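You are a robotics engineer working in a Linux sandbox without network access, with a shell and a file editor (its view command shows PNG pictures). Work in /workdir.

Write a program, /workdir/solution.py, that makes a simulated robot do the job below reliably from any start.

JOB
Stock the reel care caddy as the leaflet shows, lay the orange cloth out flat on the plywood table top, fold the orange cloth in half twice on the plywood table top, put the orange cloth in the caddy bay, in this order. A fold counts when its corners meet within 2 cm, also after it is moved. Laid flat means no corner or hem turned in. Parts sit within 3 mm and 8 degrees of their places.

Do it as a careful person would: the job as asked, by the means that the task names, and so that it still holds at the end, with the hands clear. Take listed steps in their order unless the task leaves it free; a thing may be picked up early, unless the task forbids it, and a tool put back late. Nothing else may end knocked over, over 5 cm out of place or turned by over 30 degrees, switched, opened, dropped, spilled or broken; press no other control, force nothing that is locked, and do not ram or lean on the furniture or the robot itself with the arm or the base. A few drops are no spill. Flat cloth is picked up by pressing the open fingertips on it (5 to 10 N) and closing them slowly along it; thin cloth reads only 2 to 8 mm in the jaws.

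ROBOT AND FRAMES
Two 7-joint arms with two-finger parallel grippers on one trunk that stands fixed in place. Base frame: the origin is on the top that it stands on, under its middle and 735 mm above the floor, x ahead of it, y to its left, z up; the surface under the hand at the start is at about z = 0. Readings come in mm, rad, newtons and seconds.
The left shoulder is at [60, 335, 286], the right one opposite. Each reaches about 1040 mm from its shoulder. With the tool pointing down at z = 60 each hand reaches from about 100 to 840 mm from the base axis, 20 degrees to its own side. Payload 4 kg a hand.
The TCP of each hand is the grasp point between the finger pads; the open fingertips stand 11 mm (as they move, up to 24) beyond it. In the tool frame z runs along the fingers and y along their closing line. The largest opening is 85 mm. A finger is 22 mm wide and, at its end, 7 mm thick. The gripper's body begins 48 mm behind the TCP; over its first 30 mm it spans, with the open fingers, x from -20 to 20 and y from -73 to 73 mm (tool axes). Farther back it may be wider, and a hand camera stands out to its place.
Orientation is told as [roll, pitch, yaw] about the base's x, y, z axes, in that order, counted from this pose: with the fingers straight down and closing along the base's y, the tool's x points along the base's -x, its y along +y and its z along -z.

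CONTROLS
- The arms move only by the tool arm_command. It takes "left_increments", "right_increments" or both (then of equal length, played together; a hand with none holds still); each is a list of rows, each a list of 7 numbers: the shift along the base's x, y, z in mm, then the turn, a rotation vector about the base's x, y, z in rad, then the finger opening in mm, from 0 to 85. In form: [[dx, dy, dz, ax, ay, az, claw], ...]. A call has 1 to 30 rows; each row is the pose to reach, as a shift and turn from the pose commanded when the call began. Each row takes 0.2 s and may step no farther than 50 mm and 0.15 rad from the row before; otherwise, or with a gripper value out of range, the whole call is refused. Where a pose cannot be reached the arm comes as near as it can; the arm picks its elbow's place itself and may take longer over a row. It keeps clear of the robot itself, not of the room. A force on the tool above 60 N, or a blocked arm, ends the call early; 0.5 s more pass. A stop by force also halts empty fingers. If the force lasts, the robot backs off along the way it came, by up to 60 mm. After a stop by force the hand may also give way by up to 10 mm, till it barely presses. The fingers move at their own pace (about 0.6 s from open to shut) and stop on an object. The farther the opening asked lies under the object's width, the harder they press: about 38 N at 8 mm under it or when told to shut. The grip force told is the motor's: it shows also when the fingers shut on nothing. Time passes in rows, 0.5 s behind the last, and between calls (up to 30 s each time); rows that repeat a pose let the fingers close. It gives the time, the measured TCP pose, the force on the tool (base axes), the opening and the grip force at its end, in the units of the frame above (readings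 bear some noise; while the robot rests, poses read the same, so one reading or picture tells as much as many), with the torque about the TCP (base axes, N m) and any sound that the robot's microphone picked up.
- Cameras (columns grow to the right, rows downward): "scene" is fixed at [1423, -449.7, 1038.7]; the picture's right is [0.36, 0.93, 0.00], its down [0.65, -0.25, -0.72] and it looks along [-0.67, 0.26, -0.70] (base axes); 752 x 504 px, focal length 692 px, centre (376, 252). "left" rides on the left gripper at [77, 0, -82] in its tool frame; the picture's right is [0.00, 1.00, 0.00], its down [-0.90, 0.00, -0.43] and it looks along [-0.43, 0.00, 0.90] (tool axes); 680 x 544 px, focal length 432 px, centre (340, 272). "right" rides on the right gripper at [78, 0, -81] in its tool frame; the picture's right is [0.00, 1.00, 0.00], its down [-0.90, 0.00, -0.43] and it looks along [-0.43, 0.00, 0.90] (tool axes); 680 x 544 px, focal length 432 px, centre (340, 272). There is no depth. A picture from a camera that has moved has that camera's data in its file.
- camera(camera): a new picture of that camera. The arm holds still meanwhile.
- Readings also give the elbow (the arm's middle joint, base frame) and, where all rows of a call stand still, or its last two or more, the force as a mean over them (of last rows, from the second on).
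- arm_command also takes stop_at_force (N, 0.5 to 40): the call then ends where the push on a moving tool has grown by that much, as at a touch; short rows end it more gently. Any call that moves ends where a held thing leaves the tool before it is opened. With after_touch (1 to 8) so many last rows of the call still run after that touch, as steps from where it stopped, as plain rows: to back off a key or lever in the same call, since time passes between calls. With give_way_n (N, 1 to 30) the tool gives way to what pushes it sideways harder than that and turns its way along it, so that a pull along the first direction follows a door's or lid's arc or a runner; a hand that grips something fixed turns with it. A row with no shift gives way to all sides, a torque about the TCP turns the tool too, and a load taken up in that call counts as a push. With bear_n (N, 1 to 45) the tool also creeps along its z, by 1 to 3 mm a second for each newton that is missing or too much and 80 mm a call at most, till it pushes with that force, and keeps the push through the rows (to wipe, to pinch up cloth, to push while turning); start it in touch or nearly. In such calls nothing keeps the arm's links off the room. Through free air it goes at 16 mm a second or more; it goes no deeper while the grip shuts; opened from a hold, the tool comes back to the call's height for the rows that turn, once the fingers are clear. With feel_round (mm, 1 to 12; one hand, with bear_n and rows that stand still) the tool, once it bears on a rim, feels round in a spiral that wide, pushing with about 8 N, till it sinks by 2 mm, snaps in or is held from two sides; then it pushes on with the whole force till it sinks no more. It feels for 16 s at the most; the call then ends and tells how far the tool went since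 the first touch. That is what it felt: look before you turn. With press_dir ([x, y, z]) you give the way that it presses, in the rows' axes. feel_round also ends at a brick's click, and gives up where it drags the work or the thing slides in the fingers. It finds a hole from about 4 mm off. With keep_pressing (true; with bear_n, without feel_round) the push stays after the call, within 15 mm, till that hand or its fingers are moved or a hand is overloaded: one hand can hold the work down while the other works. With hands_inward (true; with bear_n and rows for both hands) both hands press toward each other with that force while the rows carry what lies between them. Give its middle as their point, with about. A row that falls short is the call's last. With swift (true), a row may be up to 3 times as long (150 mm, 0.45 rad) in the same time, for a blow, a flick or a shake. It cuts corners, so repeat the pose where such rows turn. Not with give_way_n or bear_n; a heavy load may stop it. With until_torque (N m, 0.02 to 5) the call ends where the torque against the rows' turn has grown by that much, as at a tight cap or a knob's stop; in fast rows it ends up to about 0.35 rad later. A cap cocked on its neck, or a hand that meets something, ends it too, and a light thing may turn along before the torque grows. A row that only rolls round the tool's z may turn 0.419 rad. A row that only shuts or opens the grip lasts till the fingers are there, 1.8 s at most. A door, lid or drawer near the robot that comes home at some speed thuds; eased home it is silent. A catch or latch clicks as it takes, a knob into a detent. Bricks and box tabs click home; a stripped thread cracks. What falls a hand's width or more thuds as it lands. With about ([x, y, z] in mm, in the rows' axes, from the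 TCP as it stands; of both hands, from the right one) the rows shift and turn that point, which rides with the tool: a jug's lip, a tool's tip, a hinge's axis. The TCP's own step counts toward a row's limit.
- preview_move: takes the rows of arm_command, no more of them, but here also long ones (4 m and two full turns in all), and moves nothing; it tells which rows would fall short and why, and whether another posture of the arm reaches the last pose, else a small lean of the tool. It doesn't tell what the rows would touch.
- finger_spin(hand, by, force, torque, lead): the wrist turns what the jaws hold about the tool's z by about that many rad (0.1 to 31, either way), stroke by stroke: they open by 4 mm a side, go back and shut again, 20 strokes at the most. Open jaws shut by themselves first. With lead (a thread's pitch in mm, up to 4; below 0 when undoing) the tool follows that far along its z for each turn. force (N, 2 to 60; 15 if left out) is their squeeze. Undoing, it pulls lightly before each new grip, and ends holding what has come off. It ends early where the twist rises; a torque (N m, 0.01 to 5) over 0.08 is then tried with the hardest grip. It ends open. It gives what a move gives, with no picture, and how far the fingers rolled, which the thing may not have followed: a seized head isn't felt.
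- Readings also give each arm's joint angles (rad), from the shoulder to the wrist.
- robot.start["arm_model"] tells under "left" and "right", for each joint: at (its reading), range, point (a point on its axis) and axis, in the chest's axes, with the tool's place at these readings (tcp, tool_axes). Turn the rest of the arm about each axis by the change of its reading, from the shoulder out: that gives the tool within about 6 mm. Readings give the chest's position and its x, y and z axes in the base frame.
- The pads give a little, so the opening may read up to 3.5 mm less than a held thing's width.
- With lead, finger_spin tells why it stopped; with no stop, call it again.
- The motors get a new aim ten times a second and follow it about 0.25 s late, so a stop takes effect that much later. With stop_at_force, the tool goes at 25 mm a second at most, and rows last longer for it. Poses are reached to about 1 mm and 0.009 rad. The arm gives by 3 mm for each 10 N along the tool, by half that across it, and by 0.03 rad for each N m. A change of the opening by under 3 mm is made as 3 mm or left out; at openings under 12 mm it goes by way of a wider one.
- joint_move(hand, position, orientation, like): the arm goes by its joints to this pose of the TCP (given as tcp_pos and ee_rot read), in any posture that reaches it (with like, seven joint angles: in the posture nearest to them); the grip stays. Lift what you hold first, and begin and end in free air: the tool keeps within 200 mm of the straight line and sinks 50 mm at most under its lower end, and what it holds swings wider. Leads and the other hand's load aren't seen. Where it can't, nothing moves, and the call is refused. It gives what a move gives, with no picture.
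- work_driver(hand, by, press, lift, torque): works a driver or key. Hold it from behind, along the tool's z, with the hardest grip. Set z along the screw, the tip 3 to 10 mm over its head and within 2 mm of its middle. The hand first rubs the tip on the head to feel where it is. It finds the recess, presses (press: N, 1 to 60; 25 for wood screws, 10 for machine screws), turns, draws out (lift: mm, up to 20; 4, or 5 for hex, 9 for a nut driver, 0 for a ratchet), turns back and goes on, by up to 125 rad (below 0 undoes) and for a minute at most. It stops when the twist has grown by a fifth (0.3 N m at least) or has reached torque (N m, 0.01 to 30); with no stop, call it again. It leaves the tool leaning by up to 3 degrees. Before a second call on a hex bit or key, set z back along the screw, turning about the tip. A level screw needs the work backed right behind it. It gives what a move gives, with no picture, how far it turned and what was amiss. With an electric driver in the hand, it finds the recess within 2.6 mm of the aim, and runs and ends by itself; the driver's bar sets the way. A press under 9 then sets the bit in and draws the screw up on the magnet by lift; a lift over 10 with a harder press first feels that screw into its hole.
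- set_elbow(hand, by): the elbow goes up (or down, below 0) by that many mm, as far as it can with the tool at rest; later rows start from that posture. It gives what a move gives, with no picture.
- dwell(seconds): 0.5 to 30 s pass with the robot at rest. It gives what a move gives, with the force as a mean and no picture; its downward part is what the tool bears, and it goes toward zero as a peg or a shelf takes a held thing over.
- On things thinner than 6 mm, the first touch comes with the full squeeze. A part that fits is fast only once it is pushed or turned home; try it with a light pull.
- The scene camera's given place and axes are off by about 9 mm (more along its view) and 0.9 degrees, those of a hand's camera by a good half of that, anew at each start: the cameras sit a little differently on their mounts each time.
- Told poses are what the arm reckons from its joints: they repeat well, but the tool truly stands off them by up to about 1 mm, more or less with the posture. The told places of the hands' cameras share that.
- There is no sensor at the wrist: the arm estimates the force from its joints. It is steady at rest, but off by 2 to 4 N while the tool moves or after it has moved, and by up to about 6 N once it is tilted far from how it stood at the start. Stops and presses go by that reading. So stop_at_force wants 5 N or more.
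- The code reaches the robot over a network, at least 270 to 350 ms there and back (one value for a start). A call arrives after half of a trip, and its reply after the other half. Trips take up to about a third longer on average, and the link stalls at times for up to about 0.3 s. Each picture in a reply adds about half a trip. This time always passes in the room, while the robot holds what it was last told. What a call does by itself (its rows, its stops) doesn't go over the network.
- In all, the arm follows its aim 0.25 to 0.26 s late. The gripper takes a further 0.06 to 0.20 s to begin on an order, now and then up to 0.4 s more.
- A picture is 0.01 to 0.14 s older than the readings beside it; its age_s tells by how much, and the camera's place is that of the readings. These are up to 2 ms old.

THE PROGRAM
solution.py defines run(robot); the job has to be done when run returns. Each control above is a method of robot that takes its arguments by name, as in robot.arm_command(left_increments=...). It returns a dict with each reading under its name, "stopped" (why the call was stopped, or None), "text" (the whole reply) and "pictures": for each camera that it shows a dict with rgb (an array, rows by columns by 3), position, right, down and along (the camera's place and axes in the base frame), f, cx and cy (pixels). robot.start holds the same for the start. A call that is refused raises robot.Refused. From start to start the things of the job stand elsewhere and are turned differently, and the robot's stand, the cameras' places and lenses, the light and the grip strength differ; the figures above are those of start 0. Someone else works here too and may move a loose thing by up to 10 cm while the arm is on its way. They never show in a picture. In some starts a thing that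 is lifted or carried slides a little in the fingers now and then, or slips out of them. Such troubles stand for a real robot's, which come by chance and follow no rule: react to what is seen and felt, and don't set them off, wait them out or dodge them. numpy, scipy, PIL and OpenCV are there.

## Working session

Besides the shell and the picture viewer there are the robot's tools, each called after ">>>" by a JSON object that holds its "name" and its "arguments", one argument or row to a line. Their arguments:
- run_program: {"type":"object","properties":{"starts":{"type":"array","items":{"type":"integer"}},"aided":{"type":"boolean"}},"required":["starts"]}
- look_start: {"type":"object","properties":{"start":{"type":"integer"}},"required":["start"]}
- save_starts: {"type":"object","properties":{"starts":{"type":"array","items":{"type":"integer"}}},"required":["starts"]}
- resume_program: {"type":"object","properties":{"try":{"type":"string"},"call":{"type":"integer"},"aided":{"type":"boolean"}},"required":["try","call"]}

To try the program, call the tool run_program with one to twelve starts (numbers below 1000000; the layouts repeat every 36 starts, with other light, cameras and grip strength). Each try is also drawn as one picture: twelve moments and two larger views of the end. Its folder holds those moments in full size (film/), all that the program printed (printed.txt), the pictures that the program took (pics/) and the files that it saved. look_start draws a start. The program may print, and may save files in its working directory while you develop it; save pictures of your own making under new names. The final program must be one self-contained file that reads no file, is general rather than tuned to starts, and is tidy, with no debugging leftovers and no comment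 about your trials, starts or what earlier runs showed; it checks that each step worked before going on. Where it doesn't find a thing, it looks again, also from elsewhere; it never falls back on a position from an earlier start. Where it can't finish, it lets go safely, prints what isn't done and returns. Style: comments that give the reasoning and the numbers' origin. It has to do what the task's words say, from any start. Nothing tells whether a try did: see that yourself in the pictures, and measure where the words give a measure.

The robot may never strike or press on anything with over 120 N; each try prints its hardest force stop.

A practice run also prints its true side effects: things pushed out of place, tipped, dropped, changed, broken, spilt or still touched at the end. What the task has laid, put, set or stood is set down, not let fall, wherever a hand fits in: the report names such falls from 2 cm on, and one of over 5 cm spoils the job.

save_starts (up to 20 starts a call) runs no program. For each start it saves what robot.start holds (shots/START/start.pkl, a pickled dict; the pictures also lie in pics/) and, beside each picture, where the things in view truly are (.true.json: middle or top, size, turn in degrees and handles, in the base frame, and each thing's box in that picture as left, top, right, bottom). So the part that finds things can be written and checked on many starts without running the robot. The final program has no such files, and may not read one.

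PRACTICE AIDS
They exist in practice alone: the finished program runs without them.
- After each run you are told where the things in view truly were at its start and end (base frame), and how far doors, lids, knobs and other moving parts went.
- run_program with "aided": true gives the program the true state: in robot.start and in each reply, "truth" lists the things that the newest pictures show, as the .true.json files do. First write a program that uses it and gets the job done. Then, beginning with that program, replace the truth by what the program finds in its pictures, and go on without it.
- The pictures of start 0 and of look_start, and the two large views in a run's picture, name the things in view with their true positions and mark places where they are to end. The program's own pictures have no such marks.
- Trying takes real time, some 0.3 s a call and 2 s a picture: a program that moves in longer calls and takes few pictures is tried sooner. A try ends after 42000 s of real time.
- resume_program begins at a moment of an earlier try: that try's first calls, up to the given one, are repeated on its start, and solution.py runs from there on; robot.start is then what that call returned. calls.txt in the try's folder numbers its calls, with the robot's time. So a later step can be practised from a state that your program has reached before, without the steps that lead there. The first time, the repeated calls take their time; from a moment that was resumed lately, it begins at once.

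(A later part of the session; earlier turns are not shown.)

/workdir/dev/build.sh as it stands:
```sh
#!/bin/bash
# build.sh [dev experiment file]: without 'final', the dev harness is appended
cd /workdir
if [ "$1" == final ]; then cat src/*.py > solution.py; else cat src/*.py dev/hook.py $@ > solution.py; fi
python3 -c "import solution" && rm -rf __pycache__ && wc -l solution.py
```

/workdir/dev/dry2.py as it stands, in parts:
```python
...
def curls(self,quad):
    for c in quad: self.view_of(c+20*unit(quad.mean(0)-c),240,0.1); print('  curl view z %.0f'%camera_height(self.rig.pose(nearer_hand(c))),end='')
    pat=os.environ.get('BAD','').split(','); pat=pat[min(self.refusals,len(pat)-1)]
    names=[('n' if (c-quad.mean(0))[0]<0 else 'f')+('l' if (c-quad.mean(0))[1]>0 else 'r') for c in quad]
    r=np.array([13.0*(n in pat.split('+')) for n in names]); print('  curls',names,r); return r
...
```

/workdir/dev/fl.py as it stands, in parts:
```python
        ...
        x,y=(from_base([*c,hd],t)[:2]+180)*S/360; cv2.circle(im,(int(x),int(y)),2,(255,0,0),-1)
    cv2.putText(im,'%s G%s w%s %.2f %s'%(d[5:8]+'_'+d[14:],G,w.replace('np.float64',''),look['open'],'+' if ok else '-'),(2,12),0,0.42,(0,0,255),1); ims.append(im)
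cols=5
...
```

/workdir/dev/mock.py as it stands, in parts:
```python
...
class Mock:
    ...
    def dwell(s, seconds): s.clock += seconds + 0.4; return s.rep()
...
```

```bash
cd /workdir; f() { SEED=$1 N=$2 BAD=$3 python3 dev/dry2.py $1 > tmp/m$1.txt 2>&1; }; (f 3 1 "nr+fl,"; f 33 1 nl) & (f 6 2 nr+fr; f 19 2 nr); wait; tail -qn1 tmp/m3.txt tmp/m33.txt tmp/m6.txt tmp/m19.txt; grep -v "tidy cpu\|__init__\|fold_plan cpu" tmp/m3.txt | sed 's/np.float64//; s/array//g; s/  curl view z//g' | cut -c1-170 | head -30; ls runs | grep 009_start | tr '\n' ' '; cp -r src tmp/src_056; dev/build.sh dev/x8.py; grep -n "^LIMIT" solution.py
```

```text
steps left [] clock 351 calls 118
steps left [] clock 240 calls 81
steps left [] clock 324 calls 109
FileNotFoundError: [Errno 2] No such file or directory: 'runs/009_start19/state.pkl'
== 3 [444.57  -2.92  -0.  ]
  edge_places cpu 0.3 sim 0 
  spread_plans cpu 7.6 sim 0 
  pinch [787.  84.] [609. -26.]
  laid Lane(middle=([630., -90.,   0.]), heading=(-1.5707963267948966), trail=([ 1.,  0., -0.])) False lead 0.13 awk 0.1
 240 240 240 240  curls ['nr', 'fr', 'fl', 'nl'] [13.  0. 13.  0.]
  fold_places cpu 0.2 sim 0 
  spread_plans cpu 11.1 sim 0 
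  pinch [627.  35.] [ 623. -210.]
  laid Lane(middle=([930., -70.,   0.]), heading=(-1.5707963267948966), trail=([-1., -0.,  0.])) True lead 0.00 awk 0.3
  first_fold cpu 11.9 sim 50 -> None
  spread_plans cpu 0.7 sim 0 
  pinch [656.  58.] [ 636. -187.]
  laid Lane(middle=([630., -50.,   0.]), heading=(-1.5707963267948966), trail=([ 1.,  0., -0.])) False lead 0.25 awk 0.0
 240 240 240 240  curls ['nl', 'nr', 'fr', 'fl'] [0. 0. 0. 0.]
  fold_places cpu 9.4 sim 0 
  slide right 4 lean 0.48
  slid to [771.36 -52.12   0.  ] turn -0.13
  pinch [770.  88.] [ 769. -192.]
  fold lane Lane(middle=([790., -70.,   0.]), heading=(-1.5707963267948966), trail=([-1., -0.,  0.])) end [ 0. -1.  0.]
  first_fold cpu 17.2 sim 78 
  slide right 15 lean 0.00
  slid to [ 683.7  -264.22    0.  ] turn 0.01
  clamp 0.4 right take [ 665.29 -432.22    6.66   -0.28    0.47    1.29   50.  ] u 243 loose [-1.   -0.01  0.  ]
  second_fold cpu 0.5 sim 43 
  edge_places cpu 1.2 sim 0 
  slide right 22 lean 0.00
  slid to [ 483.43 -345.05    0.  ] turn 1.55
  clamp 0.1 right take [ 417.83 -428.78    6.99    0.04   -0.06    1.36   50.  ] u 45 loose [-1.02 -0.97  0.  ]
  clamp 0.1 right take [ 472.58 -430.27    6.95   -0.05    0.11    1.36   50.  ] u 45 loose [-1.02 -0.97  0.  ]
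009_start0 009_start1 009_start15 009_start2 009_start24 009_start3 009_start31 009_start33 009_start4 009_start5 009_start6 009_start7 2854 solution.py
2780:LIMIT = 1100
```

```bash
cd /workdir; cat > solution.py <<'E'
import time
def run(robot):
    t = time.time()
    for _ in range(3):
        robot.dwell(seconds=5)
    print(time.strftime('%X', time.gmtime(t)), time.strftime('%X', time.gmtime()))
E
```

```text
(no output)
```

>>> {"name": "run_program", "arguments": {
  "starts": [0],
  "aided": true
}}

```text
start 0: the program ran to its end; ended at 18 s after 3 calls; force stops 0; side effects: none; picture: runs/056_start0/film.png
truly, at the start (base frame, mm): grease jar middle [515.0, -77.0, 32.0], turned 42.0 degrees; polish jar middle [375.0, -77.0, 36.0], turned -42.0 degrees; cleaner bottle middle [445.0, -80.0, 52.0], turned 0.0 degrees; reel oil bottle middle [540.0, 8.0, 49.0], turned 57.0 degrees; swab tube middle [413.0, 6.0, 49.0], turned -19.0 degrees; wax stick middle [350.0, 3.0, 40.0], turned -57.0 degrees; graphite tube middle [477.0, 10.0, 46.0], turned 19.0 degrees; orange cloth middle [895.0, 69.0, 21.0], its own corners [[830.0, -16.0, 7.0], [904.0, 41.0, 1.0], [997.0, -5.0, 10.0], [840.0, 196.0, 1.0]], 29% lying open; plywood table top top [445.0, -2.0, 0.0], turned 0.0 degrees; caddy bay top [445.0, -28.0, 8.0], turned 0.0 degrees; caddy leaflet middle [418.0, 261.0, 133.0], turned 0.0 degrees; reel care caddy middle [445.0, -2.0, 14.0], turned 0.0 degrees
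truly, at the end (base frame, mm): grease jar middle [515.0, -77.0, 32.0], turned 42.0 degrees; polish jar middle [375.0, -77.0, 36.0], turned -42.0 degrees; cleaner bottle middle [445.0, -80.0, 52.0], turned 0.0 degrees; reel oil bottle middle [540.0, 8.0, 49.0], turned 57.0 degrees; swab tube middle [413.0, 6.0, 49.0], turned -19.0 degrees; wax stick middle [350.0, 3.0, 40.0], turned -57.0 degrees; graphite tube middle [477.0, 10.0, 46.0], turned 19.0 degrees; orange cloth middle [895.0, 69.0, 21.0], its own corners [[830.0, -16.0, 7.0], [904.0, 41.0, 1.0], [997.0, -5.0, 10.0], [840.0, 196.0, 1.0]], 29% lying open; plywood table top top [445.0, -2.0, 0.0], turned 0.0 degrees; caddy bay top [445.0, -28.0, 8.0], turned 0.0 degrees; caddy leaflet middle [418.0, 261.0, 133.0], turned 0.0 degrees; reel care caddy middle [445.0, -2.0, 14.0], turned 0.0 degrees
10:30:51 10:31:27
```

>>> {"name": "run_program", "arguments": {
  "starts": [2],
  "aided": true
}}

```text
start 2: the program ran to its end; ended at 18 s after 3 calls; force stops 0; side effects: none; picture: runs/057_start2/film.png
truly, at the start (base frame, mm): grease jar middle [515.0, -77.0, 32.0], turned 42.0 degrees; polish jar middle [375.0, -77.0, 36.0], turned -42.0 degrees; cleaner bottle middle [445.0, -80.0, 52.0], turned 0.0 degrees; reel oil bottle middle [540.0, 8.0, 49.0], turned 57.0 degrees; swab tube middle [413.0, 6.0, 49.0], turned -19.0 degrees; wax stick middle [350.0, 3.0, 40.0], turned -57.0 degrees; graphite tube middle [477.0, 10.0, 46.0], turned 19.0 degrees; orange cloth middle [860.0, -2.0, 21.0], its own corners [[811.0, -85.0, 17.0], [878.0, -20.0, 1.0], [944.0, -46.0, 1.0], [778.0, 64.0, 1.0]], 25% lying open; plywood table top top [445.0, -2.0, 0.0], turned 0.0 degrees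; caddy bay top [445.0, -28.0, 8.0], turned 0.0 degrees; caddy leaflet middle [477.0, 276.0, 133.0], turned 0.0 degrees; reel care caddy middle [445.0, -2.0, 14.0], turned 0.0 degrees
truly, at the end (base frame, mm): grease jar middle [515.0, -77.0, 32.0], turned 42.0 degrees; polish jar middle [375.0, -77.0, 36.0], turned -42.0 degrees; cleaner bottle middle [445.0, -80.0, 52.0], turned 0.0 degrees; reel oil bottle middle [540.0, 8.0, 49.0], turned 57.0 degrees; swab tube middle [413.0, 6.0, 49.0], turned -19.0 degrees; wax stick middle [350.0, 3.0, 40.0], turned -57.0 degrees; graphite tube middle [477.0, 10.0, 46.0], turned 19.0 degrees; orange cloth middle [860.0, -2.0, 21.0], its own corners [[811.0, -85.0, 17.0], [878.0, -20.0, 1.0], [944.0, -46.0, 1.0], [778.0, 64.0, 1.0]], 25% lying open; plywood table top top [445.0, -2.0, 0.0], turned 0.0 degrees; caddy bay top [445.0, -28.0, 8.0], turned 0.0 degrees; caddy leaflet middle [477.0, 276.0, 133.0], turned 0.0 degrees; reel care caddy middle [445.0, -2.0, 14.0], turned 0.0 degrees
10:32:21 10:32:58
```

```bash
cd /workdir; sed -i 's/^LIMIT = 1100/LIMIT = 900/' dev/x8.py; dev/build.sh dev/x8.py
```

```text
2854 solution.py
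```

>>> {"name": "run_program", "arguments": {
  "starts": [0,2,3,6,9,10,13,17,24,15,19,31],
  "aided": true
}}

```text
start 0: the program ran to its end; ended at 1118 s after 437 calls; force stops 0; side effects: none; picture: runs/058_start0/film.png
truly, at the start (base frame, mm): grease jar middle [515.0, -77.0, 32.0], turned 42.0 degrees; polish jar middle [375.0, -77.0, 36.0], turned -42.0 degrees; cleaner bottle middle [445.0, -80.0, 52.0], turned 0.0 degrees; reel oil bottle middle [540.0, 8.0, 49.0], turned 57.0 degrees; swab tube middle [413.0, 6.0, 49.0], turned -19.0 degrees; wax stick middle [350.0, 3.0, 40.0], turned -57.0 degrees; graphite tube middle [477.0, 10.0, 46.0], turned 19.0 degrees; orange cloth middle [895.0, 69.0, 21.0], its own corners [[830.0, -16.0, 7.0], [904.0, 41.0, 1.0], [997.0, -5.0, 10.0], [840.0, 196.0, 1.0]], 29% lying open; plywood table top top [445.0, -2.0, 0.0], turned 0.0 degrees; caddy bay top [445.0, -28.0, 8.0], turned 0.0 degrees; caddy leaflet middle [418.0, 261.0, 133.0], turned 0.0 degrees; reel care caddy middle [445.0, -2.0, 14.0], turned 0.0 degrees
truly, at the end (base frame, mm): grease jar middle [338.0, 107.0, 32.0], turned 42.0 degrees; polish jar middle [385.0, 107.0, 36.0], turned -42.0 degrees; cleaner bottle middle [430.0, 107.0, 52.0], turned 0.0 degrees; reel oil bottle middle [469.0, 106.0, 49.0], turned 57.0 degrees; swab tube middle [505.0, 107.0, 49.0], turned -19.0 degrees; wax stick middle [536.0, 107.0, 40.0], turned -57.0 degrees; graphite tube middle [564.0, 106.0, 46.0], turned 18.0 degrees; orange cloth middle [417.0, -349.0, 6.0], its own corners [[353.0, -427.0, -5.0], [339.0, -405.0, 3.0], [359.0, -433.0, 14.0], [348.0, -426.0, -3.0]], 26% lying open; plywood table top top [445.0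, -2.0, 0.0], turned 0.0 degrees; caddy bay top [445.0, -28.0, 8.0], turned 0.0 degrees; caddy leaflet middle [420.0, 264.0, 133.0], turned -1.0 degrees

start 2: the program ran to its end; ended at 1180 s after 471 calls; force stops 0; side effects: none; picture: runs/058_start2/film.png
truly, at the start (base frame, mm): grease jar middle [515.0, -77.0, 32.0], turned 42.0 degrees; polish jar middle [375.0, -77.0, 36.0], turned -42.0 degrees; cleaner bottle middle [445.0, -80.0, 52.0], turned 0.0 degrees; reel oil bottle middle [540.0, 8.0, 49.0], turned 57.0 degrees; swab tube middle [413.0, 6.0, 49.0], turned -19.0 degrees; wax stick middle [350.0, 3.0, 40.0], turned -57.0 degrees; graphite tube middle [477.0, 10.0, 46.0], turned 19.0 degrees; orange cloth middle [860.0, -2.0, 21.0], its own corners [[811.0, -85.0, 17.0], [878.0, -20.0, 1.0], [944.0, -46.0, 1.0], [778.0, 64.0, 1.0]], 25% lying open; plywood table top top [445.0, -2.0, 0.0], turned 0.0 degrees; caddy bay top [445.0, -28.0, 8.0], turned 0.0 degrees; caddy leaflet middle [477.0, 276.0, 133.0], turned 0.0 degrees; reel care caddy middle [445.0, -2.0, 14.0], turned 0.0 degrees
truly, at the end (base frame, mm): grease jar middle [321.0, 103.0, 32.0], turned 42.0 degrees; polish jar middle [369.0, 103.0, 36.0], turned -42.0 degrees; cleaner bottle middle [413.0, 103.0, 52.0], turned 0.0 degrees; reel oil bottle middle [452.0, 103.0, 49.0], turned 56.0 degrees; swab tube middle [488.0, 103.0, 49.0], turned -20.0 degrees; wax stick middle [519.0, 103.0, 40.0], turned -58.0 degrees; graphite tube middle [547.0, 104.0, 46.0], turned 11.0 degrees; orange cloth middle [474.0, -345.0, 6.0], its own corners [[406.0, -429.0, -1.0], [394.0, -389.0, 7.0], [404.0, -421.0, 0.0], [400.0, -416.0, -8.0]], 26% lying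 open; plywood table top top [445.0, -2.0, 0.0], turned 0.0 degrees; caddy bay top [428.0, -31.0, 8.0], turned 0.0 degrees; caddy leaflet middle [477.0, 276.0, 133.0], turned 0.0 degrees

start 3: the program ran to its end; ended at 919 s after 370 calls; force stops 0; side effects: none; picture: runs/058_start3/film.png
truly, at the start (base frame, mm): grease jar middle [515.0, -77.0, 32.0], turned 42.0 degrees; polish jar middle [375.0, -77.0, 36.0], turned -42.0 degrees; cleaner bottle middle [445.0, -80.0, 52.0], turned 0.0 degrees; reel oil bottle middle [540.0, 8.0, 49.0], turned 57.0 degrees; swab tube middle [413.0, 6.0, 49.0], turned -19.0 degrees; wax stick middle [350.0, 3.0, 40.0], turned -57.0 degrees; graphite tube middle [477.0, 10.0, 46.0], turned 19.0 degrees; orange cloth middle [885.0, 43.0, 22.0], its own corners [[837.0, -48.0, 8.0], [886.0, 22.0, 1.0], [945.0, 14.0, 1.0], [793.0, 123.0, 1.0]], 24% lying open; plywood table top top [445.0, -2.0, 0.0], turned 0.0 degrees; caddy bay top [445.0, -28.0, 8.0], turned 0.0 degrees; caddy leaflet middle [464.0, 256.0, 133.0], turned 0.0 degrees; reel care caddy middle [445.0, -2.0, 14.0], turned 0.0 degrees
truly, at the end (base frame, mm): grease jar middle [338.0, 106.0, 32.0], turned 42.0 degrees; polish jar middle [385.0, 105.0, 36.0], turned -42.0 degrees; cleaner bottle middle [429.0, 106.0, 52.0], turned 0.0 degrees; reel oil bottle middle [470.0, 106.0, 49.0], turned 56.0 degrees; swab tube middle [505.0, 106.0, 49.0], turned -19.0 degrees; wax stick middle [537.0, 105.0, 40.0], turned -57.0 degrees; graphite tube middle [565.0, 105.0, 46.0], turned 11.0 degrees; orange cloth middle [675.0, -101.0, 8.0], its own corners [[842.0, -42.0, 1.0], [710.0, -235.0, 1.0], [691.0, -169.0, 10.0], [659.0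, 59.0, 1.0]], 48% lying open; plywood table top top [445.0, -2.0, 0.0], turned 0.0 degrees; caddy bay top [445.0, -28.0, 8.0], turned 0.0 degrees; caddy leaflet middle [464.0, 256.0, 133.0], turned 0.0 degrees

start 6: the program ran to its end; ended at 906 s after 353 calls; force stops 0; side effects: none; picture: runs/058_start6/film.png
truly, at the start (base frame, mm): grease jar middle [515.0, -77.0, 32.0], turned 42.0 degrees; polish jar middle [375.0, -77.0, 36.0], turned -42.0 degrees; cleaner bottle middle [445.0, -80.0, 52.0], turned 0.0 degrees; reel oil bottle middle [540.0, 8.0, 49.0], turned 57.0 degrees; swab tube middle [413.0, 6.0, 49.0], turned -19.0 degrees; wax stick middle [350.0, 3.0, 40.0], turned -57.0 degrees; graphite tube middle [477.0, 10.0, 46.0], turned 19.0 degrees; orange cloth middle [926.0, 34.0, 25.0], its own corners [[885.0, -52.0, 20.0], [950.0, -12.0, 3.0], [981.0, -16.0, 15.0], [807.0, 85.0, 1.0]], 24% lying open; plywood table top top [445.0, -2.0, 0.0], turned 0.0 degrees; caddy bay top [445.0, -28.0, 8.0], turned 0.0 degrees; caddy leaflet middle [471.0, 262.0, 133.0], turned -5.0 degrees; reel care caddy middle [445.0, -2.0, 14.0], turned 0.0 degrees
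truly, at the end (base frame, mm): grease jar middle [338.0, 107.0, 32.0], turned 42.0 degrees; polish jar middle [386.0, 106.0, 36.0], turned -42.0 degrees; cleaner bottle middle [430.0, 106.0, 52.0], turned 0.0 degrees; reel oil bottle middle [470.0, 105.0, 49.0], turned 56.0 degrees; swab tube middle [505.0, 106.0, 49.0], turned -19.0 degrees; wax stick middle [537.0, 105.0, 40.0], turned -57.0 degrees; graphite tube middle [565.0, 105.0, 46.0], turned 18.0 degrees; orange cloth middle [778.0, -196.0, 7.0], its own corners [[808.0, -13.0, 1.0], [814.0, -165.0, 23.0], [792.0, -152.0, 3.0], [663.0, -136.0, 1.0]], 50% lying open; plywood table top top [445.0, -2.0, 0.0], turned 0.0 degrees; caddy bay top [445.0, -28.0, 8.0], turned 0.0 degrees; caddy leaflet middle [471.0, 262.0, 133.0], turned -5.0 degrees

start 9: the program ran to its end; ended at 928 s after 367 calls; force stops 0; side effects: none; picture: runs/058_start9/film.png
truly, at the start (base frame, mm): grease jar middle [515.0, -77.0, 32.0], turned 42.0 degrees; polish jar middle [375.0, -77.0, 36.0], turned -42.0 degrees; cleaner bottle middle [445.0, -80.0, 52.0], turned 0.0 degrees; reel oil bottle middle [540.0, 8.0, 49.0], turned 57.0 degrees; swab tube middle [413.0, 6.0, 49.0], turned -19.0 degrees; wax stick middle [350.0, 3.0, 40.0], turned -57.0 degrees; graphite tube middle [477.0, 10.0, 46.0], turned 19.0 degrees; orange cloth middle [849.0, 63.0, 20.0], its own corners [[785.0, -15.0, 12.0], [856.0, 33.0, 4.0], [890.0, 32.0, 3.0], [761.0, 161.0, 1.0]], 28% lying open; plywood table top top [445.0, -2.0, 0.0], turned 0.0 degrees; caddy bay top [445.0, -28.0, 8.0], turned 0.0 degrees; caddy leaflet middle [451.0, 268.0, 133.0], turned -1.0 degrees; reel care caddy middle [445.0, -2.0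, 14.0], turned 0.0 degrees
truly, at the end (base frame, mm): grease jar middle [334.0, 106.0, 32.0], turned 42.0 degrees; polish jar middle [382.0, 107.0, 36.0], turned -42.0 degrees; cleaner bottle middle [425.0, 106.0, 52.0], turned 0.0 degrees; reel oil bottle middle [465.0, 107.0, 49.0], turned 57.0 degrees; swab tube middle [500.0, 106.0, 49.0], turned -19.0 degrees; wax stick middle [532.0, 107.0, 40.0], turned -58.0 degrees; graphite tube middle [560.0, 106.0, 46.0], turned 18.0 degrees; orange cloth middle [852.0, -90.0, 7.0], its own corners [[941.0, 87.0, 1.0], [960.0, -220.0, 1.0], [961.0, -155.0, 1.0], [754.0, 7.0, 8.0]], 56% lying open; plywood table top top [445.0, -2.0, 0.0], turned 0.0 degrees; caddy bay top [441.0, -28.0, 8.0], turned 0.0 degrees; caddy leaflet middle [451.0, 268.0, 133.0], turned -1.0 degrees

start 10: the program ran to its end; ended at 1130 s after 447 calls; force stops 0; side effects: none; picture: runs/058_start10/film.png
truly, at the start (base frame, mm): grease jar middle [515.0, -77.0, 32.0], turned 42.0 degrees; polish jar middle [375.0, -77.0, 36.0], turned -42.0 degrees; cleaner bottle middle [445.0, -80.0, 52.0], turned 0.0 degrees; reel oil bottle middle [540.0, 8.0, 49.0], turned 57.0 degrees; swab tube middle [413.0, 6.0, 49.0], turned -19.0 degrees; wax stick middle [350.0, 3.0, 40.0], turned -57.0 degrees; graphite tube middle [477.0, 10.0, 46.0], turned 19.0 degrees; orange cloth middle [872.0, -4.0, 21.0], its own corners [[808.0, -84.0, 10.0], [889.0, -30.0, 2.0], [961.0, -72.0, 8.0], [794.0, 85.0, 1.0]], 24% lying open; plywood table top top [445.0, -2.0, 0.0], turned 0.0 degrees; caddy bay top [445.0, -28.0, 8.0], turned 0.0 degrees; caddy leaflet middle [463.0, 258.0, 133.0], turned -1.0 degrees; reel care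 caddy middle [445.0, -2.0, 14.0], turned 0.0 degrees
truly, at the end (base frame, mm): grease jar middle [335.0, 104.0, 32.0], turned 43.0 degrees; polish jar middle [382.0, 105.0, 36.0], turned -41.0 degrees; cleaner bottle middle [426.0, 106.0, 52.0], turned 1.0 degrees; reel oil bottle middle [466.0, 106.0, 49.0], turned 58.0 degrees; swab tube middle [501.0, 106.0, 49.0], turned -18.0 degrees; wax stick middle [533.0, 106.0, 40.0], turned -56.0 degrees; graphite tube middle [561.0, 107.0, 46.0], turned 19.0 degrees; orange cloth middle [428.0, -348.0, 5.0], its own corners [[504.0, -423.0, -5.0], [489.0, -424.0, 0.0], [497.0, -402.0, 1.0], [490.0, -431.0, 1.0]], 26% lying open; plywood table top top [445.0, -2.0, 0.0], turned 0.0 degrees; caddy bay top [443.0, -28.0, 8.0], turned 1.0 degrees; caddy leaflet middle [463.0, 258.0, 133.0], turned -1.0 degrees

start 13: the program ran to its end; ended at 980 s after 379 calls; force stops 0; side effects: none; picture: runs/058_start13/film.png
truly, at the start (base frame, mm): grease jar middle [515.0, -77.0, 32.0], turned 42.0 degrees; polish jar middle [375.0, -77.0, 36.0], turned -42.0 degrees; cleaner bottle middle [445.0, -80.0, 52.0], turned 0.0 degrees; reel oil bottle middle [540.0, 8.0, 49.0], turned 57.0 degrees; swab tube middle [413.0, 6.0, 49.0], turned -19.0 degrees; wax stick middle [350.0, 3.0, 40.0], turned -57.0 degrees; graphite tube middle [477.0, 10.0, 46.0], turned 19.0 degrees; orange cloth middle [904.0, -7.0, 21.0], its own corners [[831.0, -73.0, 6.0], [920.0, -44.0, 2.0], [961.0, -86.0, 1.0], [839.0, 77.0, 1.0]], 23% lying open; plywood table top top [445.0, -2.0, 0.0], turned 0.0 degrees; caddy bay top [445.0, -28.0, 8.0], turned 0.0 degrees; caddy leaflet middle [459.0, 265.0, 133.0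], turned -4.0 degrees; reel care caddy middle [445.0, -2.0, 14.0], turned 0.0 degrees
truly, at the end (base frame, mm): grease jar middle [339.0, 107.0, 32.0], turned 42.0 degrees; polish jar middle [386.0, 106.0, 36.0], turned -42.0 degrees; cleaner bottle middle [430.0, 105.0, 52.0], turned 0.0 degrees; reel oil bottle middle [470.0, 105.0, 49.0], turned 57.0 degrees; swab tube middle [505.0, 105.0, 49.0], turned -19.0 degrees; wax stick middle [537.0, 105.0, 40.0], turned -57.0 degrees; graphite tube middle [565.0, 105.0, 46.0], turned 17.0 degrees; orange cloth middle [781.0, -74.0, 2.0], its own corners [[941.0, -226.0, 1.0], [932.0, 78.0, 12.0], [622.0, 81.0, 1.0], [633.0, -227.0, 18.0]], 100% lying open; plywood table top top [445.0, -2.0, 0.0], turned 0.0 degrees; caddy bay top [445.0, -28.0, 8.0], turned 0.0 degrees; caddy leaflet middle [459.0, 265.0, 133.0], turned -4.0 degrees

start 17: the program ran to its end; ended at 914 s after 375 calls; force stops 0; side effects: none; picture: runs/058_start17/film.png
truly, at the start (base frame, mm): grease jar middle [515.0, -77.0, 32.0], turned 42.0 degrees; polish jar middle [375.0, -77.0, 36.0], turned -42.0 degrees; cleaner bottle middle [445.0, -80.0, 52.0], turned 0.0 degrees; reel oil bottle middle [540.0, 8.0, 49.0], turned 57.0 degrees; swab tube middle [413.0, 6.0, 49.0], turned -19.0 degrees; wax stick middle [350.0, 3.0, 40.0], turned -57.0 degrees; graphite tube middle [477.0, 10.0, 46.0], turned 19.0 degrees; orange cloth middle [885.0, -16.0, 20.0], its own corners [[817.0, -101.0, 1.0], [888.0, -43.0, 1.0], [982.0, -60.0, 44.0], [839.0, 119.0, 1.0]], 30% lying open; plywood table top top [445.0, -2.0, 0.0], turned 0.0 degrees; caddy bay top [445.0, -28.0, 8.0], turned 0.0 degrees; caddy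 leaflet middle [429.0, 280.0, 133.0], turned 2.0 degrees; reel care caddy middle [445.0, -2.0, 14.0], turned 0.0 degrees
truly, at the end (base frame, mm): grease jar middle [339.0, 107.0, 32.0], turned 42.0 degrees; polish jar middle [387.0, 106.0, 36.0], turned -42.0 degrees; cleaner bottle middle [431.0, 106.0, 52.0], turned 0.0 degrees; reel oil bottle middle [471.0, 106.0, 49.0], turned 57.0 degrees; swab tube middle [506.0, 104.0, 49.0], turned -20.0 degrees; wax stick middle [538.0, 105.0, 40.0], turned -58.0 degrees; graphite tube middle [565.0, 105.0, 46.0], turned 18.0 degrees; orange cloth middle [688.0, 13.0, 6.0], its own corners [[743.0, 74.0, 1.0], [599.0, -175.0, 8.0], [851.0, -60.0, 1.0], [720.0, 140.0, 2.0]], 58% lying open; plywood table top top [445.0, -2.0, 0.0], turned 0.0 degrees; caddy bay top [446.0, -29.0, 8.0], turned 0.0 degrees; caddy leaflet middle [429.0, 279.0, 133.0], turned 0.0 degrees

start 24: the program ran to its end; ended at 937 s after 379 calls; force stops 0; side effects: none; picture: runs/058_start24/film.png
truly, at the start (base frame, mm): grease jar middle [465.0, -77.0, 32.0], turned 42.0 degrees; polish jar middle [325.0, -77.0, 36.0], turned -42.0 degrees; cleaner bottle middle [395.0, -80.0, 52.0], turned 0.0 degrees; reel oil bottle middle [490.0, 8.0, 49.0], turned 57.0 degrees; swab tube middle [363.0, 6.0, 49.0], turned -19.0 degrees; wax stick middle [300.0, 3.0, 40.0], turned -57.0 degrees; graphite tube middle [427.0, 10.0, 46.0], turned 19.0 degrees; orange cloth middle [845.0, 69.0, 23.0], its own corners [[796.0, -14.0, 8.0], [857.0, 46.0, 1.0], [923.0, 28.0, 1.0], [770.0, 147.0, 1.0]], 23% lying open; plywood table top top [395.0, -2.0, 0.0], turned 0.0 degrees; caddy bay top [395.0, -28.0, 8.0], turned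 0.0 degrees; caddy leaflet middle [401.0, 266.0, 133.0], turned 0.0 degrees; reel care caddy middle [395.0, -2.0, 14.0], turned 0.0 degrees
truly, at the end (base frame, mm): grease jar middle [288.0, 105.0, 32.0], turned 42.0 degrees; polish jar middle [335.0, 106.0, 36.0], turned -41.0 degrees; cleaner bottle middle [380.0, 105.0, 52.0], turned 0.0 degrees; reel oil bottle middle [419.0, 105.0, 49.0], turned 57.0 degrees; swab tube middle [455.0, 107.0, 49.0], turned -20.0 degrees; wax stick middle [486.0, 106.0, 40.0], turned -57.0 degrees; graphite tube middle [514.0, 106.0, 46.0], turned 18.0 degrees; orange cloth middle [782.0, -44.0, 2.0], its own corners [[926.0, 86.0, 1.0], [941.0, -191.0, 1.0], [641.0, -205.0, 1.0], [627.0, 104.0, 7.0]], 94% lying open; plywood table top top [395.0, -2.0, 0.0], turned 0.0 degrees; caddy bay top [395.0, -28.0, 8.0], turned 0.0 degrees; caddy leaflet middle [401.0, 266.0, 133.0], turned 0.0 degrees

start 15: the program ran to its end; ended at 943 s after 363 calls; force stops 0; side effects: none; picture: runs/058_start15/film.png
truly, at the start (base frame, mm): grease jar middle [310.0, -206.0, 32.0], turned -3.0 degrees; polish jar middle [211.0, -107.0, 36.0], turned -87.0 degrees; cleaner bottle middle [258.0, -159.0, 52.0], turned -45.0 degrees; reel oil bottle middle [388.0, -164.0, 49.0], turned 12.0 degrees; swab tube middle [296.0, -76.0, 49.0], turned -64.0 degrees; wax stick middle [250.0, -33.0, 40.0], turned -102.0 degrees; graphite tube middle [344.0, -118.0, 46.0], turned -26.0 degrees; orange cloth middle [617.0, -402.0, 21.0], its own corners [[527.0, -444.0, 5.0], [609.0, -433.0, 1.0], [697.0, -499.0, 40.0], [618.0, -274.0, 1.0]], 30% lying open; plywood table top top [313.0, -104.0, 0.0], turned -45.0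 degrees; caddy bay top [295.0, -122.0, 8.0], turned -45.0 degrees; caddy leaflet middle [472.0, 108.0, 133.0], turned -42.0 degrees; reel care caddy middle [313.0, -104.0, 14.0], turned -45.0 degrees
truly, at the end (base frame, mm): grease jar middle [314.0, 47.0, 32.0], turned -4.0 degrees; polish jar middle [348.0, 13.0, 36.0], turned -87.0 degrees; cleaner bottle middle [379.0, -17.0, 52.0], turned -45.0 degrees; reel oil bottle middle [406.0, -46.0, 49.0], turned 12.0 degrees; swab tube middle [431.0, -71.0, 49.0], turned -64.0 degrees; wax stick middle [454.0, -94.0, 40.0], turned -102.0 degrees; graphite tube middle [474.0, -113.0, 46.0], turned -26.0 degrees; orange cloth middle [610.0, -378.0, 2.0], its own corners [[577.0, -534.0, 4.0], [746.0, -313.0, 3.0], [591.0, -166.0, 2.0], [421.0, -411.0, 1.0]], 84% lying open; plywood table top top [313.0, -104.0, 0.0], turned -45.0 degrees; caddy bay top [295.0, -123.0, 8.0], turned -45.0 degrees

start 19: the program ran to its end; ended at 914 s after 352 calls; force stops 0; side effects: none; picture: runs/058_start19/film.png
truly, at the start (base frame, mm): grease jar middle [310.0, -206.0, 32.0], turned -3.0 degrees; polish jar middle [211.0, -107.0, 36.0], turned -87.0 degrees; cleaner bottle middle [258.0, -159.0, 52.0], turned -45.0 degrees; reel oil bottle middle [388.0, -164.0, 49.0], turned 12.0 degrees; swab tube middle [296.0, -76.0, 49.0], turned -64.0 degrees; wax stick middle [250.0, -33.0, 40.0], turned -102.0 degrees; graphite tube middle [344.0, -118.0, 46.0], turned -26.0 degrees; orange cloth middle [654.0, -341.0, 21.0], its own corners [[554.0, -349.0, 8.0], [643.0, -370.0, 1.0], [678.0, -453.0, 28.0], [704.0, -238.0, 1.0]], 26% lying open; plywood table top top [313.0, -104.0, 0.0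], turned -45.0 degrees; caddy bay top [295.0, -122.0, 8.0], turned -45.0 degrees; caddy leaflet middle [514.0, 56.0, 133.0], turned -47.0 degrees; reel care caddy middle [313.0, -104.0, 14.0], turned -45.0 degrees
truly, at the end (base frame, mm): grease jar middle [314.0, 47.0, 32.0], turned -3.0 degrees; polish jar middle [348.0, 13.0, 36.0], turned -88.0 degrees; cleaner bottle middle [378.0, -18.0, 52.0], turned -39.0 degrees; reel oil bottle middle [407.0, -46.0, 49.0], turned 12.0 degrees; swab tube middle [431.0, -72.0, 49.0], turned -64.0 degrees; wax stick middle [453.0, -92.0, 40.0], turned -102.0 degrees; graphite tube middle [473.0, -114.0, 46.0], turned -27.0 degrees; orange cloth middle [461.0, -446.0, 3.0], its own corners [[299.0, -398.0, 8.0], [448.0, -235.0, 1.0], [679.0, -451.0, 3.0], [497.0, -576.0, 24.0]], 83% lying open; plywood table top top [313.0, -104.0, 0.0], turned -45.0 degrees; caddy bay top [294.0, -123.0, 8.0], turned -45.0 degrees

start 31: the program ran to its end; ended at 939 s after 353 calls; force stops 0; side effects: none; picture: runs/058_start31/film.png
truly, at the start (base frame, mm): grease jar middle [274.0, -312.0, 32.0], turned -3.0 degrees; polish jar middle [175.0, -214.0, 36.0], turned -87.0 degrees; cleaner bottle middle [223.0, -265.0, 52.0], turned -45.0 degrees; reel oil bottle middle [352.0, -270.0, 49.0], turned 12.0 degrees; swab tube middle [261.0, -182.0, 49.0], turned -64.0 degrees; wax stick middle [214.0, -139.0, 40.0], turned -102.0 degrees; graphite tube middle [309.0, -224.0, 46.0], turned -26.0 degrees; orange cloth middle [617.0, -481.0, 22.0], its own corners [[520.0, -480.0, 7.0], [599.0, -493.0, 1.0], [615.0, -552.0, 10.0], [647.0, -352.0, 1.0]], 26% lying open; plywood table top top [278.0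, -210.0, 0.0], turned -45.0 degrees; caddy bay top [260.0, -228.0, 8.0], turned -45.0 degrees; caddy leaflet middle [469.0, -18.0, 133.0], turned -40.0 degrees; reel care caddy middle [278.0, -210.0, 14.0], turned -45.0 degrees
truly, at the end (base frame, mm): grease jar middle [278.0, -56.0, 32.0], turned -4.0 degrees; polish jar middle [311.0, -91.0, 36.0], turned -87.0 degrees; cleaner bottle middle [343.0, -122.0, 52.0], turned -45.0 degrees; reel oil bottle middle [371.0, -151.0, 49.0], turned 12.0 degrees; swab tube middle [396.0, -175.0, 49.0], turned -65.0 degrees; wax stick middle [418.0, -198.0, 40.0], turned -103.0 degrees; graphite tube middle [438.0, -218.0, 46.0], turned -28.0 degrees; orange cloth middle [527.0, -450.0, 12.0], its own corners [[561.0, -443.0, 3.0], [609.0, -435.0, 1.0], [465.0, -636.0, 1.0], [521.0, -428.0, 14.0]], 31% lying open; plywood table top top [278.0, -210.0, 0.0], turned -45.0 degrees; caddy bay top [259.0, -227.0, 8.0], turned -45.0 degrees
```

```bash
cd /workdir && python3 dev/ev2.py '058_start*' -s 2>&1 | cut -c1-220 | head -150
```

```text
058_start0: stocked@309 28 (192) slip (246) s 33 (192) (267) s 57 (170) (170) s 73 (108) 74 DRAG s 34 (155) (152) s 37 (295) s 49 (194) (228) s 74 (228) s 87 (217) s 97 FLAT@852#322 51 [ok [0,0,9,3,6] G[20,30]] fold1+#36
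058_start2: stocked@315 25 MISS s 28 (185) (183) s 49 (170) (172) s 75 (228) s 88 (221) s 96 w 98 (187) s 95 w 98 (218) s 97 w 96 (218) F 84 w 85 w 85 (219) s 97 w 99 FLAT@871#344 sl 99 sl 98 51 [ok [2,1,6,-3,3] G[8,41]]
058_start3: stocked@302 24 slip (195) s 34 (170) 43 DRAG s 44 (207) s 93 (219) s 96 FLAT@566#226 50 [ok [8,-2,6,3,-5] G[8,20]] fold1+#267 sl 50 26 [ok [3,5,12,2,0] G27] fold2+#286 sl 26 stowed-#316 26 (86) 25 DRAG s 30 (
058_start6: stocked@320 24 (175) slip (260) s 33 (191) (188) s 72 (219) s 99 FLAT@498#202 49 [ok [10,3,6,2,-4] G[8,13]] fold1+#242 sl 50 25 [ok [9,3,3,8,3] G12] fold2+#261 sl 27 26 [BAD [7,-1,8,7,-4] G11] stowed-#304 26 
058_start9: stocked@335 28 (155) (158) s 48 (193) (217) s 55 (172) (174) s 84 (227) s 96 w 97 FLAT@579#236 sl 97 sl 96 50 [BAD [5,-15,19,6,-3] G[13,18]] fold1-#295 50 (251) s 37 MISS s 37 (225) s 52 (220) s 56 timeup@923
058_start10: stocked@342 24 (158) (156) s 57 (220) s 98 FLAT@481#198 51 [BAD [14,-5,5,4,0] G[14,21]] fold1-#239 51 slip (266) s 31 (254) s 52 MISS s 55 (195) s 94 (220) s 98 FLAT@822#328 sl 97 sl 98 51 [ok [8,0,10,1,2] G
058_start13: stocked@333 23 (175) (170) s 38 (193) (199) s 85 (184) (186) s 85 (169) (171) s 84 (186) s 84 (185) (186) F 70 (154) (155) s 76 (228) s 97 w w 99 (222) F 83 w 83 (218) s 99 w 100 FLAT@943#360 sl 100 timeup@9
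058_start15: stocked@326 30 (193) (240) s 52 (219) s 89 (204) s 98 w w 99 w 99 (217) s 83 (185) (186) s 87 (194) s 93 (223) F 77 (199) s 96 w 96 FLAT@852#324 sl 96 (203) F fold1-#355 83 w 84 timeup@939
058_start17: stocked@332 30 (148) (163) s 50 (213) s 82 (218) s 91 (214) s 99 FLAT@553#235 sl 98 51 [ok [7,1,5,0,2] G[3,19]] fold1+#284 sl sl fold2-#284 !!#REFUSED !!#REFUSED 51 (213) s 50 (219) s 49 (205) s 46 (293) s 5
058_start19: stocked@345 26 (175) (180) s 41 (196) (245) s 72 s 42 (206) s 59 (193) (189) s 92 (228) s 90 (219) s 98 w 98 (220) s 98 FLAT@826#312 sl 98 (217) F fold1-#343 82 w 83 timeup@910
058_start24: stocked@311 23 (164) (155) s 44 (137) (139) s 60 (195) (233) s 96 w 96 FLAT@510#208 sl 96 (210) F fold1-#238 79 (202) s 96 (226) s 97 FLAT@683#277 51 [ok [10,1,-1,1,-1] G[6,9]] fold1+#318 sl 51 25 [BAD [5,-1
058_start31: stocked@340 26 (140) (138) s 56 (367) s 38 (193) (195) s 74 (194) (216) s 94 (217) s 94 (230) s 98 w w 98 w 98 (219) F 84 w 84 (241) s 30 DRAG s 31 timeup@936
```

```bash
cd /workdir && wc -l src/* && ls dev | tr '\n' ' '
```

```text
    80 src/10_head.py
    52 src/20_view.py
   186 src/25_arms.py
   136 src/30_caddy.py
   260 src/40_parts.py
   344 src/50_bench.py
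   361 src/60_stock.py
   157 src/70_outline.py
   366 src/75_plan.py
   195 src/77_edge.py
   172 src/80_handling.py
   176 src/82_spread.py
   172 src/85_fold.py
    43 src/90_run.py
  2700 total
build.sh cfeat.py cg.py chain.py chain2.py crop.py cset.py cshow.py dry.py dry2.py dry3.py e1.py e2.py e3.py e4.py ev2.py evs.py f1.py f2.py fl.py flats.py g1.py g2.py g3.py g4.py g5.py g6.py g7.py g8.py hc.py hook.py l1.py l2.py l3.py l4.py l5.py l6.py l7.py l8.py l9.py lab.py labx.py laby.py lays.py lf.py lg.sh lib0.py load.py looks.py m1.py maps.py mkset.py mock.py mont.py pz.py q.py raw.py rect.py res.sh seq.py spreads.py sub.py sw.py t1.py t10.py t11.py t12.py t13.py t14.py t15.py t16.py t17.py t2.py t20.py t21.py t22.py t23.py t24.py t25.py t26.py t27.py t28.py t29.py t3.py t30.py t31.py t32.py t33.py t34.py t35.py t36.py t37.py t38.py t39.py t4.py t40.py t41.py t42.py t43.py t44.py t45.py t46.py t47.py t5.py t6.py t7.py t8.py t9.py tk.py tk2.py tl.sh vis1.py x1.py x10.py x2.py x3.py x4.py x5.py x6.py x7.py x8.py x9.py zh.py 
```

```bash
cd /workdir && python3 dev/ev2.py '058_start*' -s 2>&1 | fold -w 250
```

```text
058_start0: stocked@309 28 (192) slip (246) s 33 (192) (267) s 57 (170) (170) s 73 (108) 74 DRAG s 34 (155) (152) s 37 (295) s 49 (194) (228) s 74 (228) s 87 (217) s 97 FLAT@852#322 51 [ok [0,0,9,3,6] G[20,30]] fold1+#363 sl 50 sl 50 sl 50 sl 50 26 [
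ok [2,2,12,1,-3] G39] fold2+#403 sl 26 stowed-#433 26 timeup@1113
058_start2: stocked@315 25 MISS s 28 (185) (183) s 49 (170) (172) s 75 (228) s 88 (221) s 96 w 98 (187) s 95 w 98 (218) s 97 w 96 (218) F 84 w 85 w 85 (219) s 97 w 99 FLAT@871#344 sl 99 sl 98 51 [ok [2,1,6,-3,3] G[8,41]] fold1+#404 sl 50 sl 50 sl 50 
26 [ok [9,-3,-1,-2,-3] G41] fold2+#438 sl 26 stowed-#468 26 timeup@1176
058_start3: stocked@302 24 slip (195) s 34 (170) 43 DRAG s 44 (207) s 93 (219) s 96 FLAT@566#226 50 [ok [8,-2,6,3,-5] G[8,20]] fold1+#267 sl 50 26 [ok [3,5,12,2,0] G27] fold2+#286 sl 26 stowed-#316 26 (86) 25 DRAG s 30 (177) (179) s 48 timeup@914
058_start6: stocked@320 24 (175) slip (260) s 33 (191) (188) s 72 (219) s 99 FLAT@498#202 49 [ok [10,3,6,2,-4] G[8,13]] fold1+#242 sl 50 25 [ok [9,3,3,8,3] G12] fold2+#261 sl 27 26 [BAD [7,-1,8,7,-4] G11] stowed-#304 26 DRAG s 28 MISS s 28 (139) (139
) s 50 timeup@901
058_start9: stocked@335 28 (155) (158) s 48 (193) (217) s 55 (172) (174) s 84 (227) s 96 w 97 FLAT@579#236 sl 97 sl 96 50 [BAD [5,-15,19,6,-3] G[13,18]] fold1-#295 50 (251) s 37 MISS s 37 (225) s 52 (220) s 56 timeup@923
058_start10: stocked@342 24 (158) (156) s 57 (220) s 98 FLAT@481#198 51 [BAD [14,-5,5,4,0] G[14,21]] fold1-#239 51 slip (266) s 31 (254) s 52 MISS s 55 (195) s 94 (220) s 98 FLAT@822#328 sl 97 sl 98 51 [ok [8,0,10,1,2] G[11,30]] fold1+#388 sl 52 sl 5
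2 26 [ok [4,-3,11,6,-5] G15] fold2+#414 sl 26 stowed-#444 26 timeup@1126
058_start13: stocked@333 23 (175) (170) s 38 (193) (199) s 85 (184) (186) s 85 (169) (171) s 84 (186) s 84 (185) (186) F 70 (154) (155) s 76 (228) s 97 w w 99 (222) F 83 w 83 (218) s 99 w 100 FLAT@943#360 sl 100 timeup@975
058_start15: stocked@326 30 (193) (240) s 52 (219) s 89 (204) s 98 w w 99 w 99 (217) s 83 (185) (186) s 87 (194) s 93 (223) F 77 (199) s 96 w 96 FLAT@852#324 sl 96 (203) F fold1-#355 83 w 84 timeup@939
058_start17: stocked@332 30 (148) (163) s 50 (213) s 82 (218) s 91 (214) s 99 FLAT@553#235 sl 98 51 [ok [7,1,5,0,2] G[3,19]] fold1+#284 sl sl fold2-#284 !!#REFUSED !!#REFUSED 51 (213) s 50 (219) s 49 (205) s 46 (293) s 57 timeup@910
058_start19: stocked@345 26 (175) (180) s 41 (196) (245) s 72 s 42 (206) s 59 (193) (189) s 92 (228) s 90 (219) s 98 w 98 (220) s 98 FLAT@826#312 sl 98 (217) F fold1-#343 82 w 83 timeup@910
058_start24: stocked@311 23 (164) (155) s 44 (137) (139) s 60 (195) (233) s 96 w 96 FLAT@510#208 sl 96 (210) F fold1-#238 79 (202) s 96 (226) s 97 FLAT@683#277 51 [ok [10,1,-1,1,-1] G[6,9]] fold1+#318 sl 51 25 [BAD [5,-1,4,-10,-3] G13] fold2-#336 25 
(156) (150) s 63 (186) (186) s 94 timeup@932
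058_start31: stocked@340 26 (140) (138) s 56 (367) s 38 (193) (195) s 74 (194) (216) s 94 (217) s 94 (230) s 98 w w 98 w 98 (219) F 84 w 84 (241) s 30 DRAG s 31 timeup@936
```

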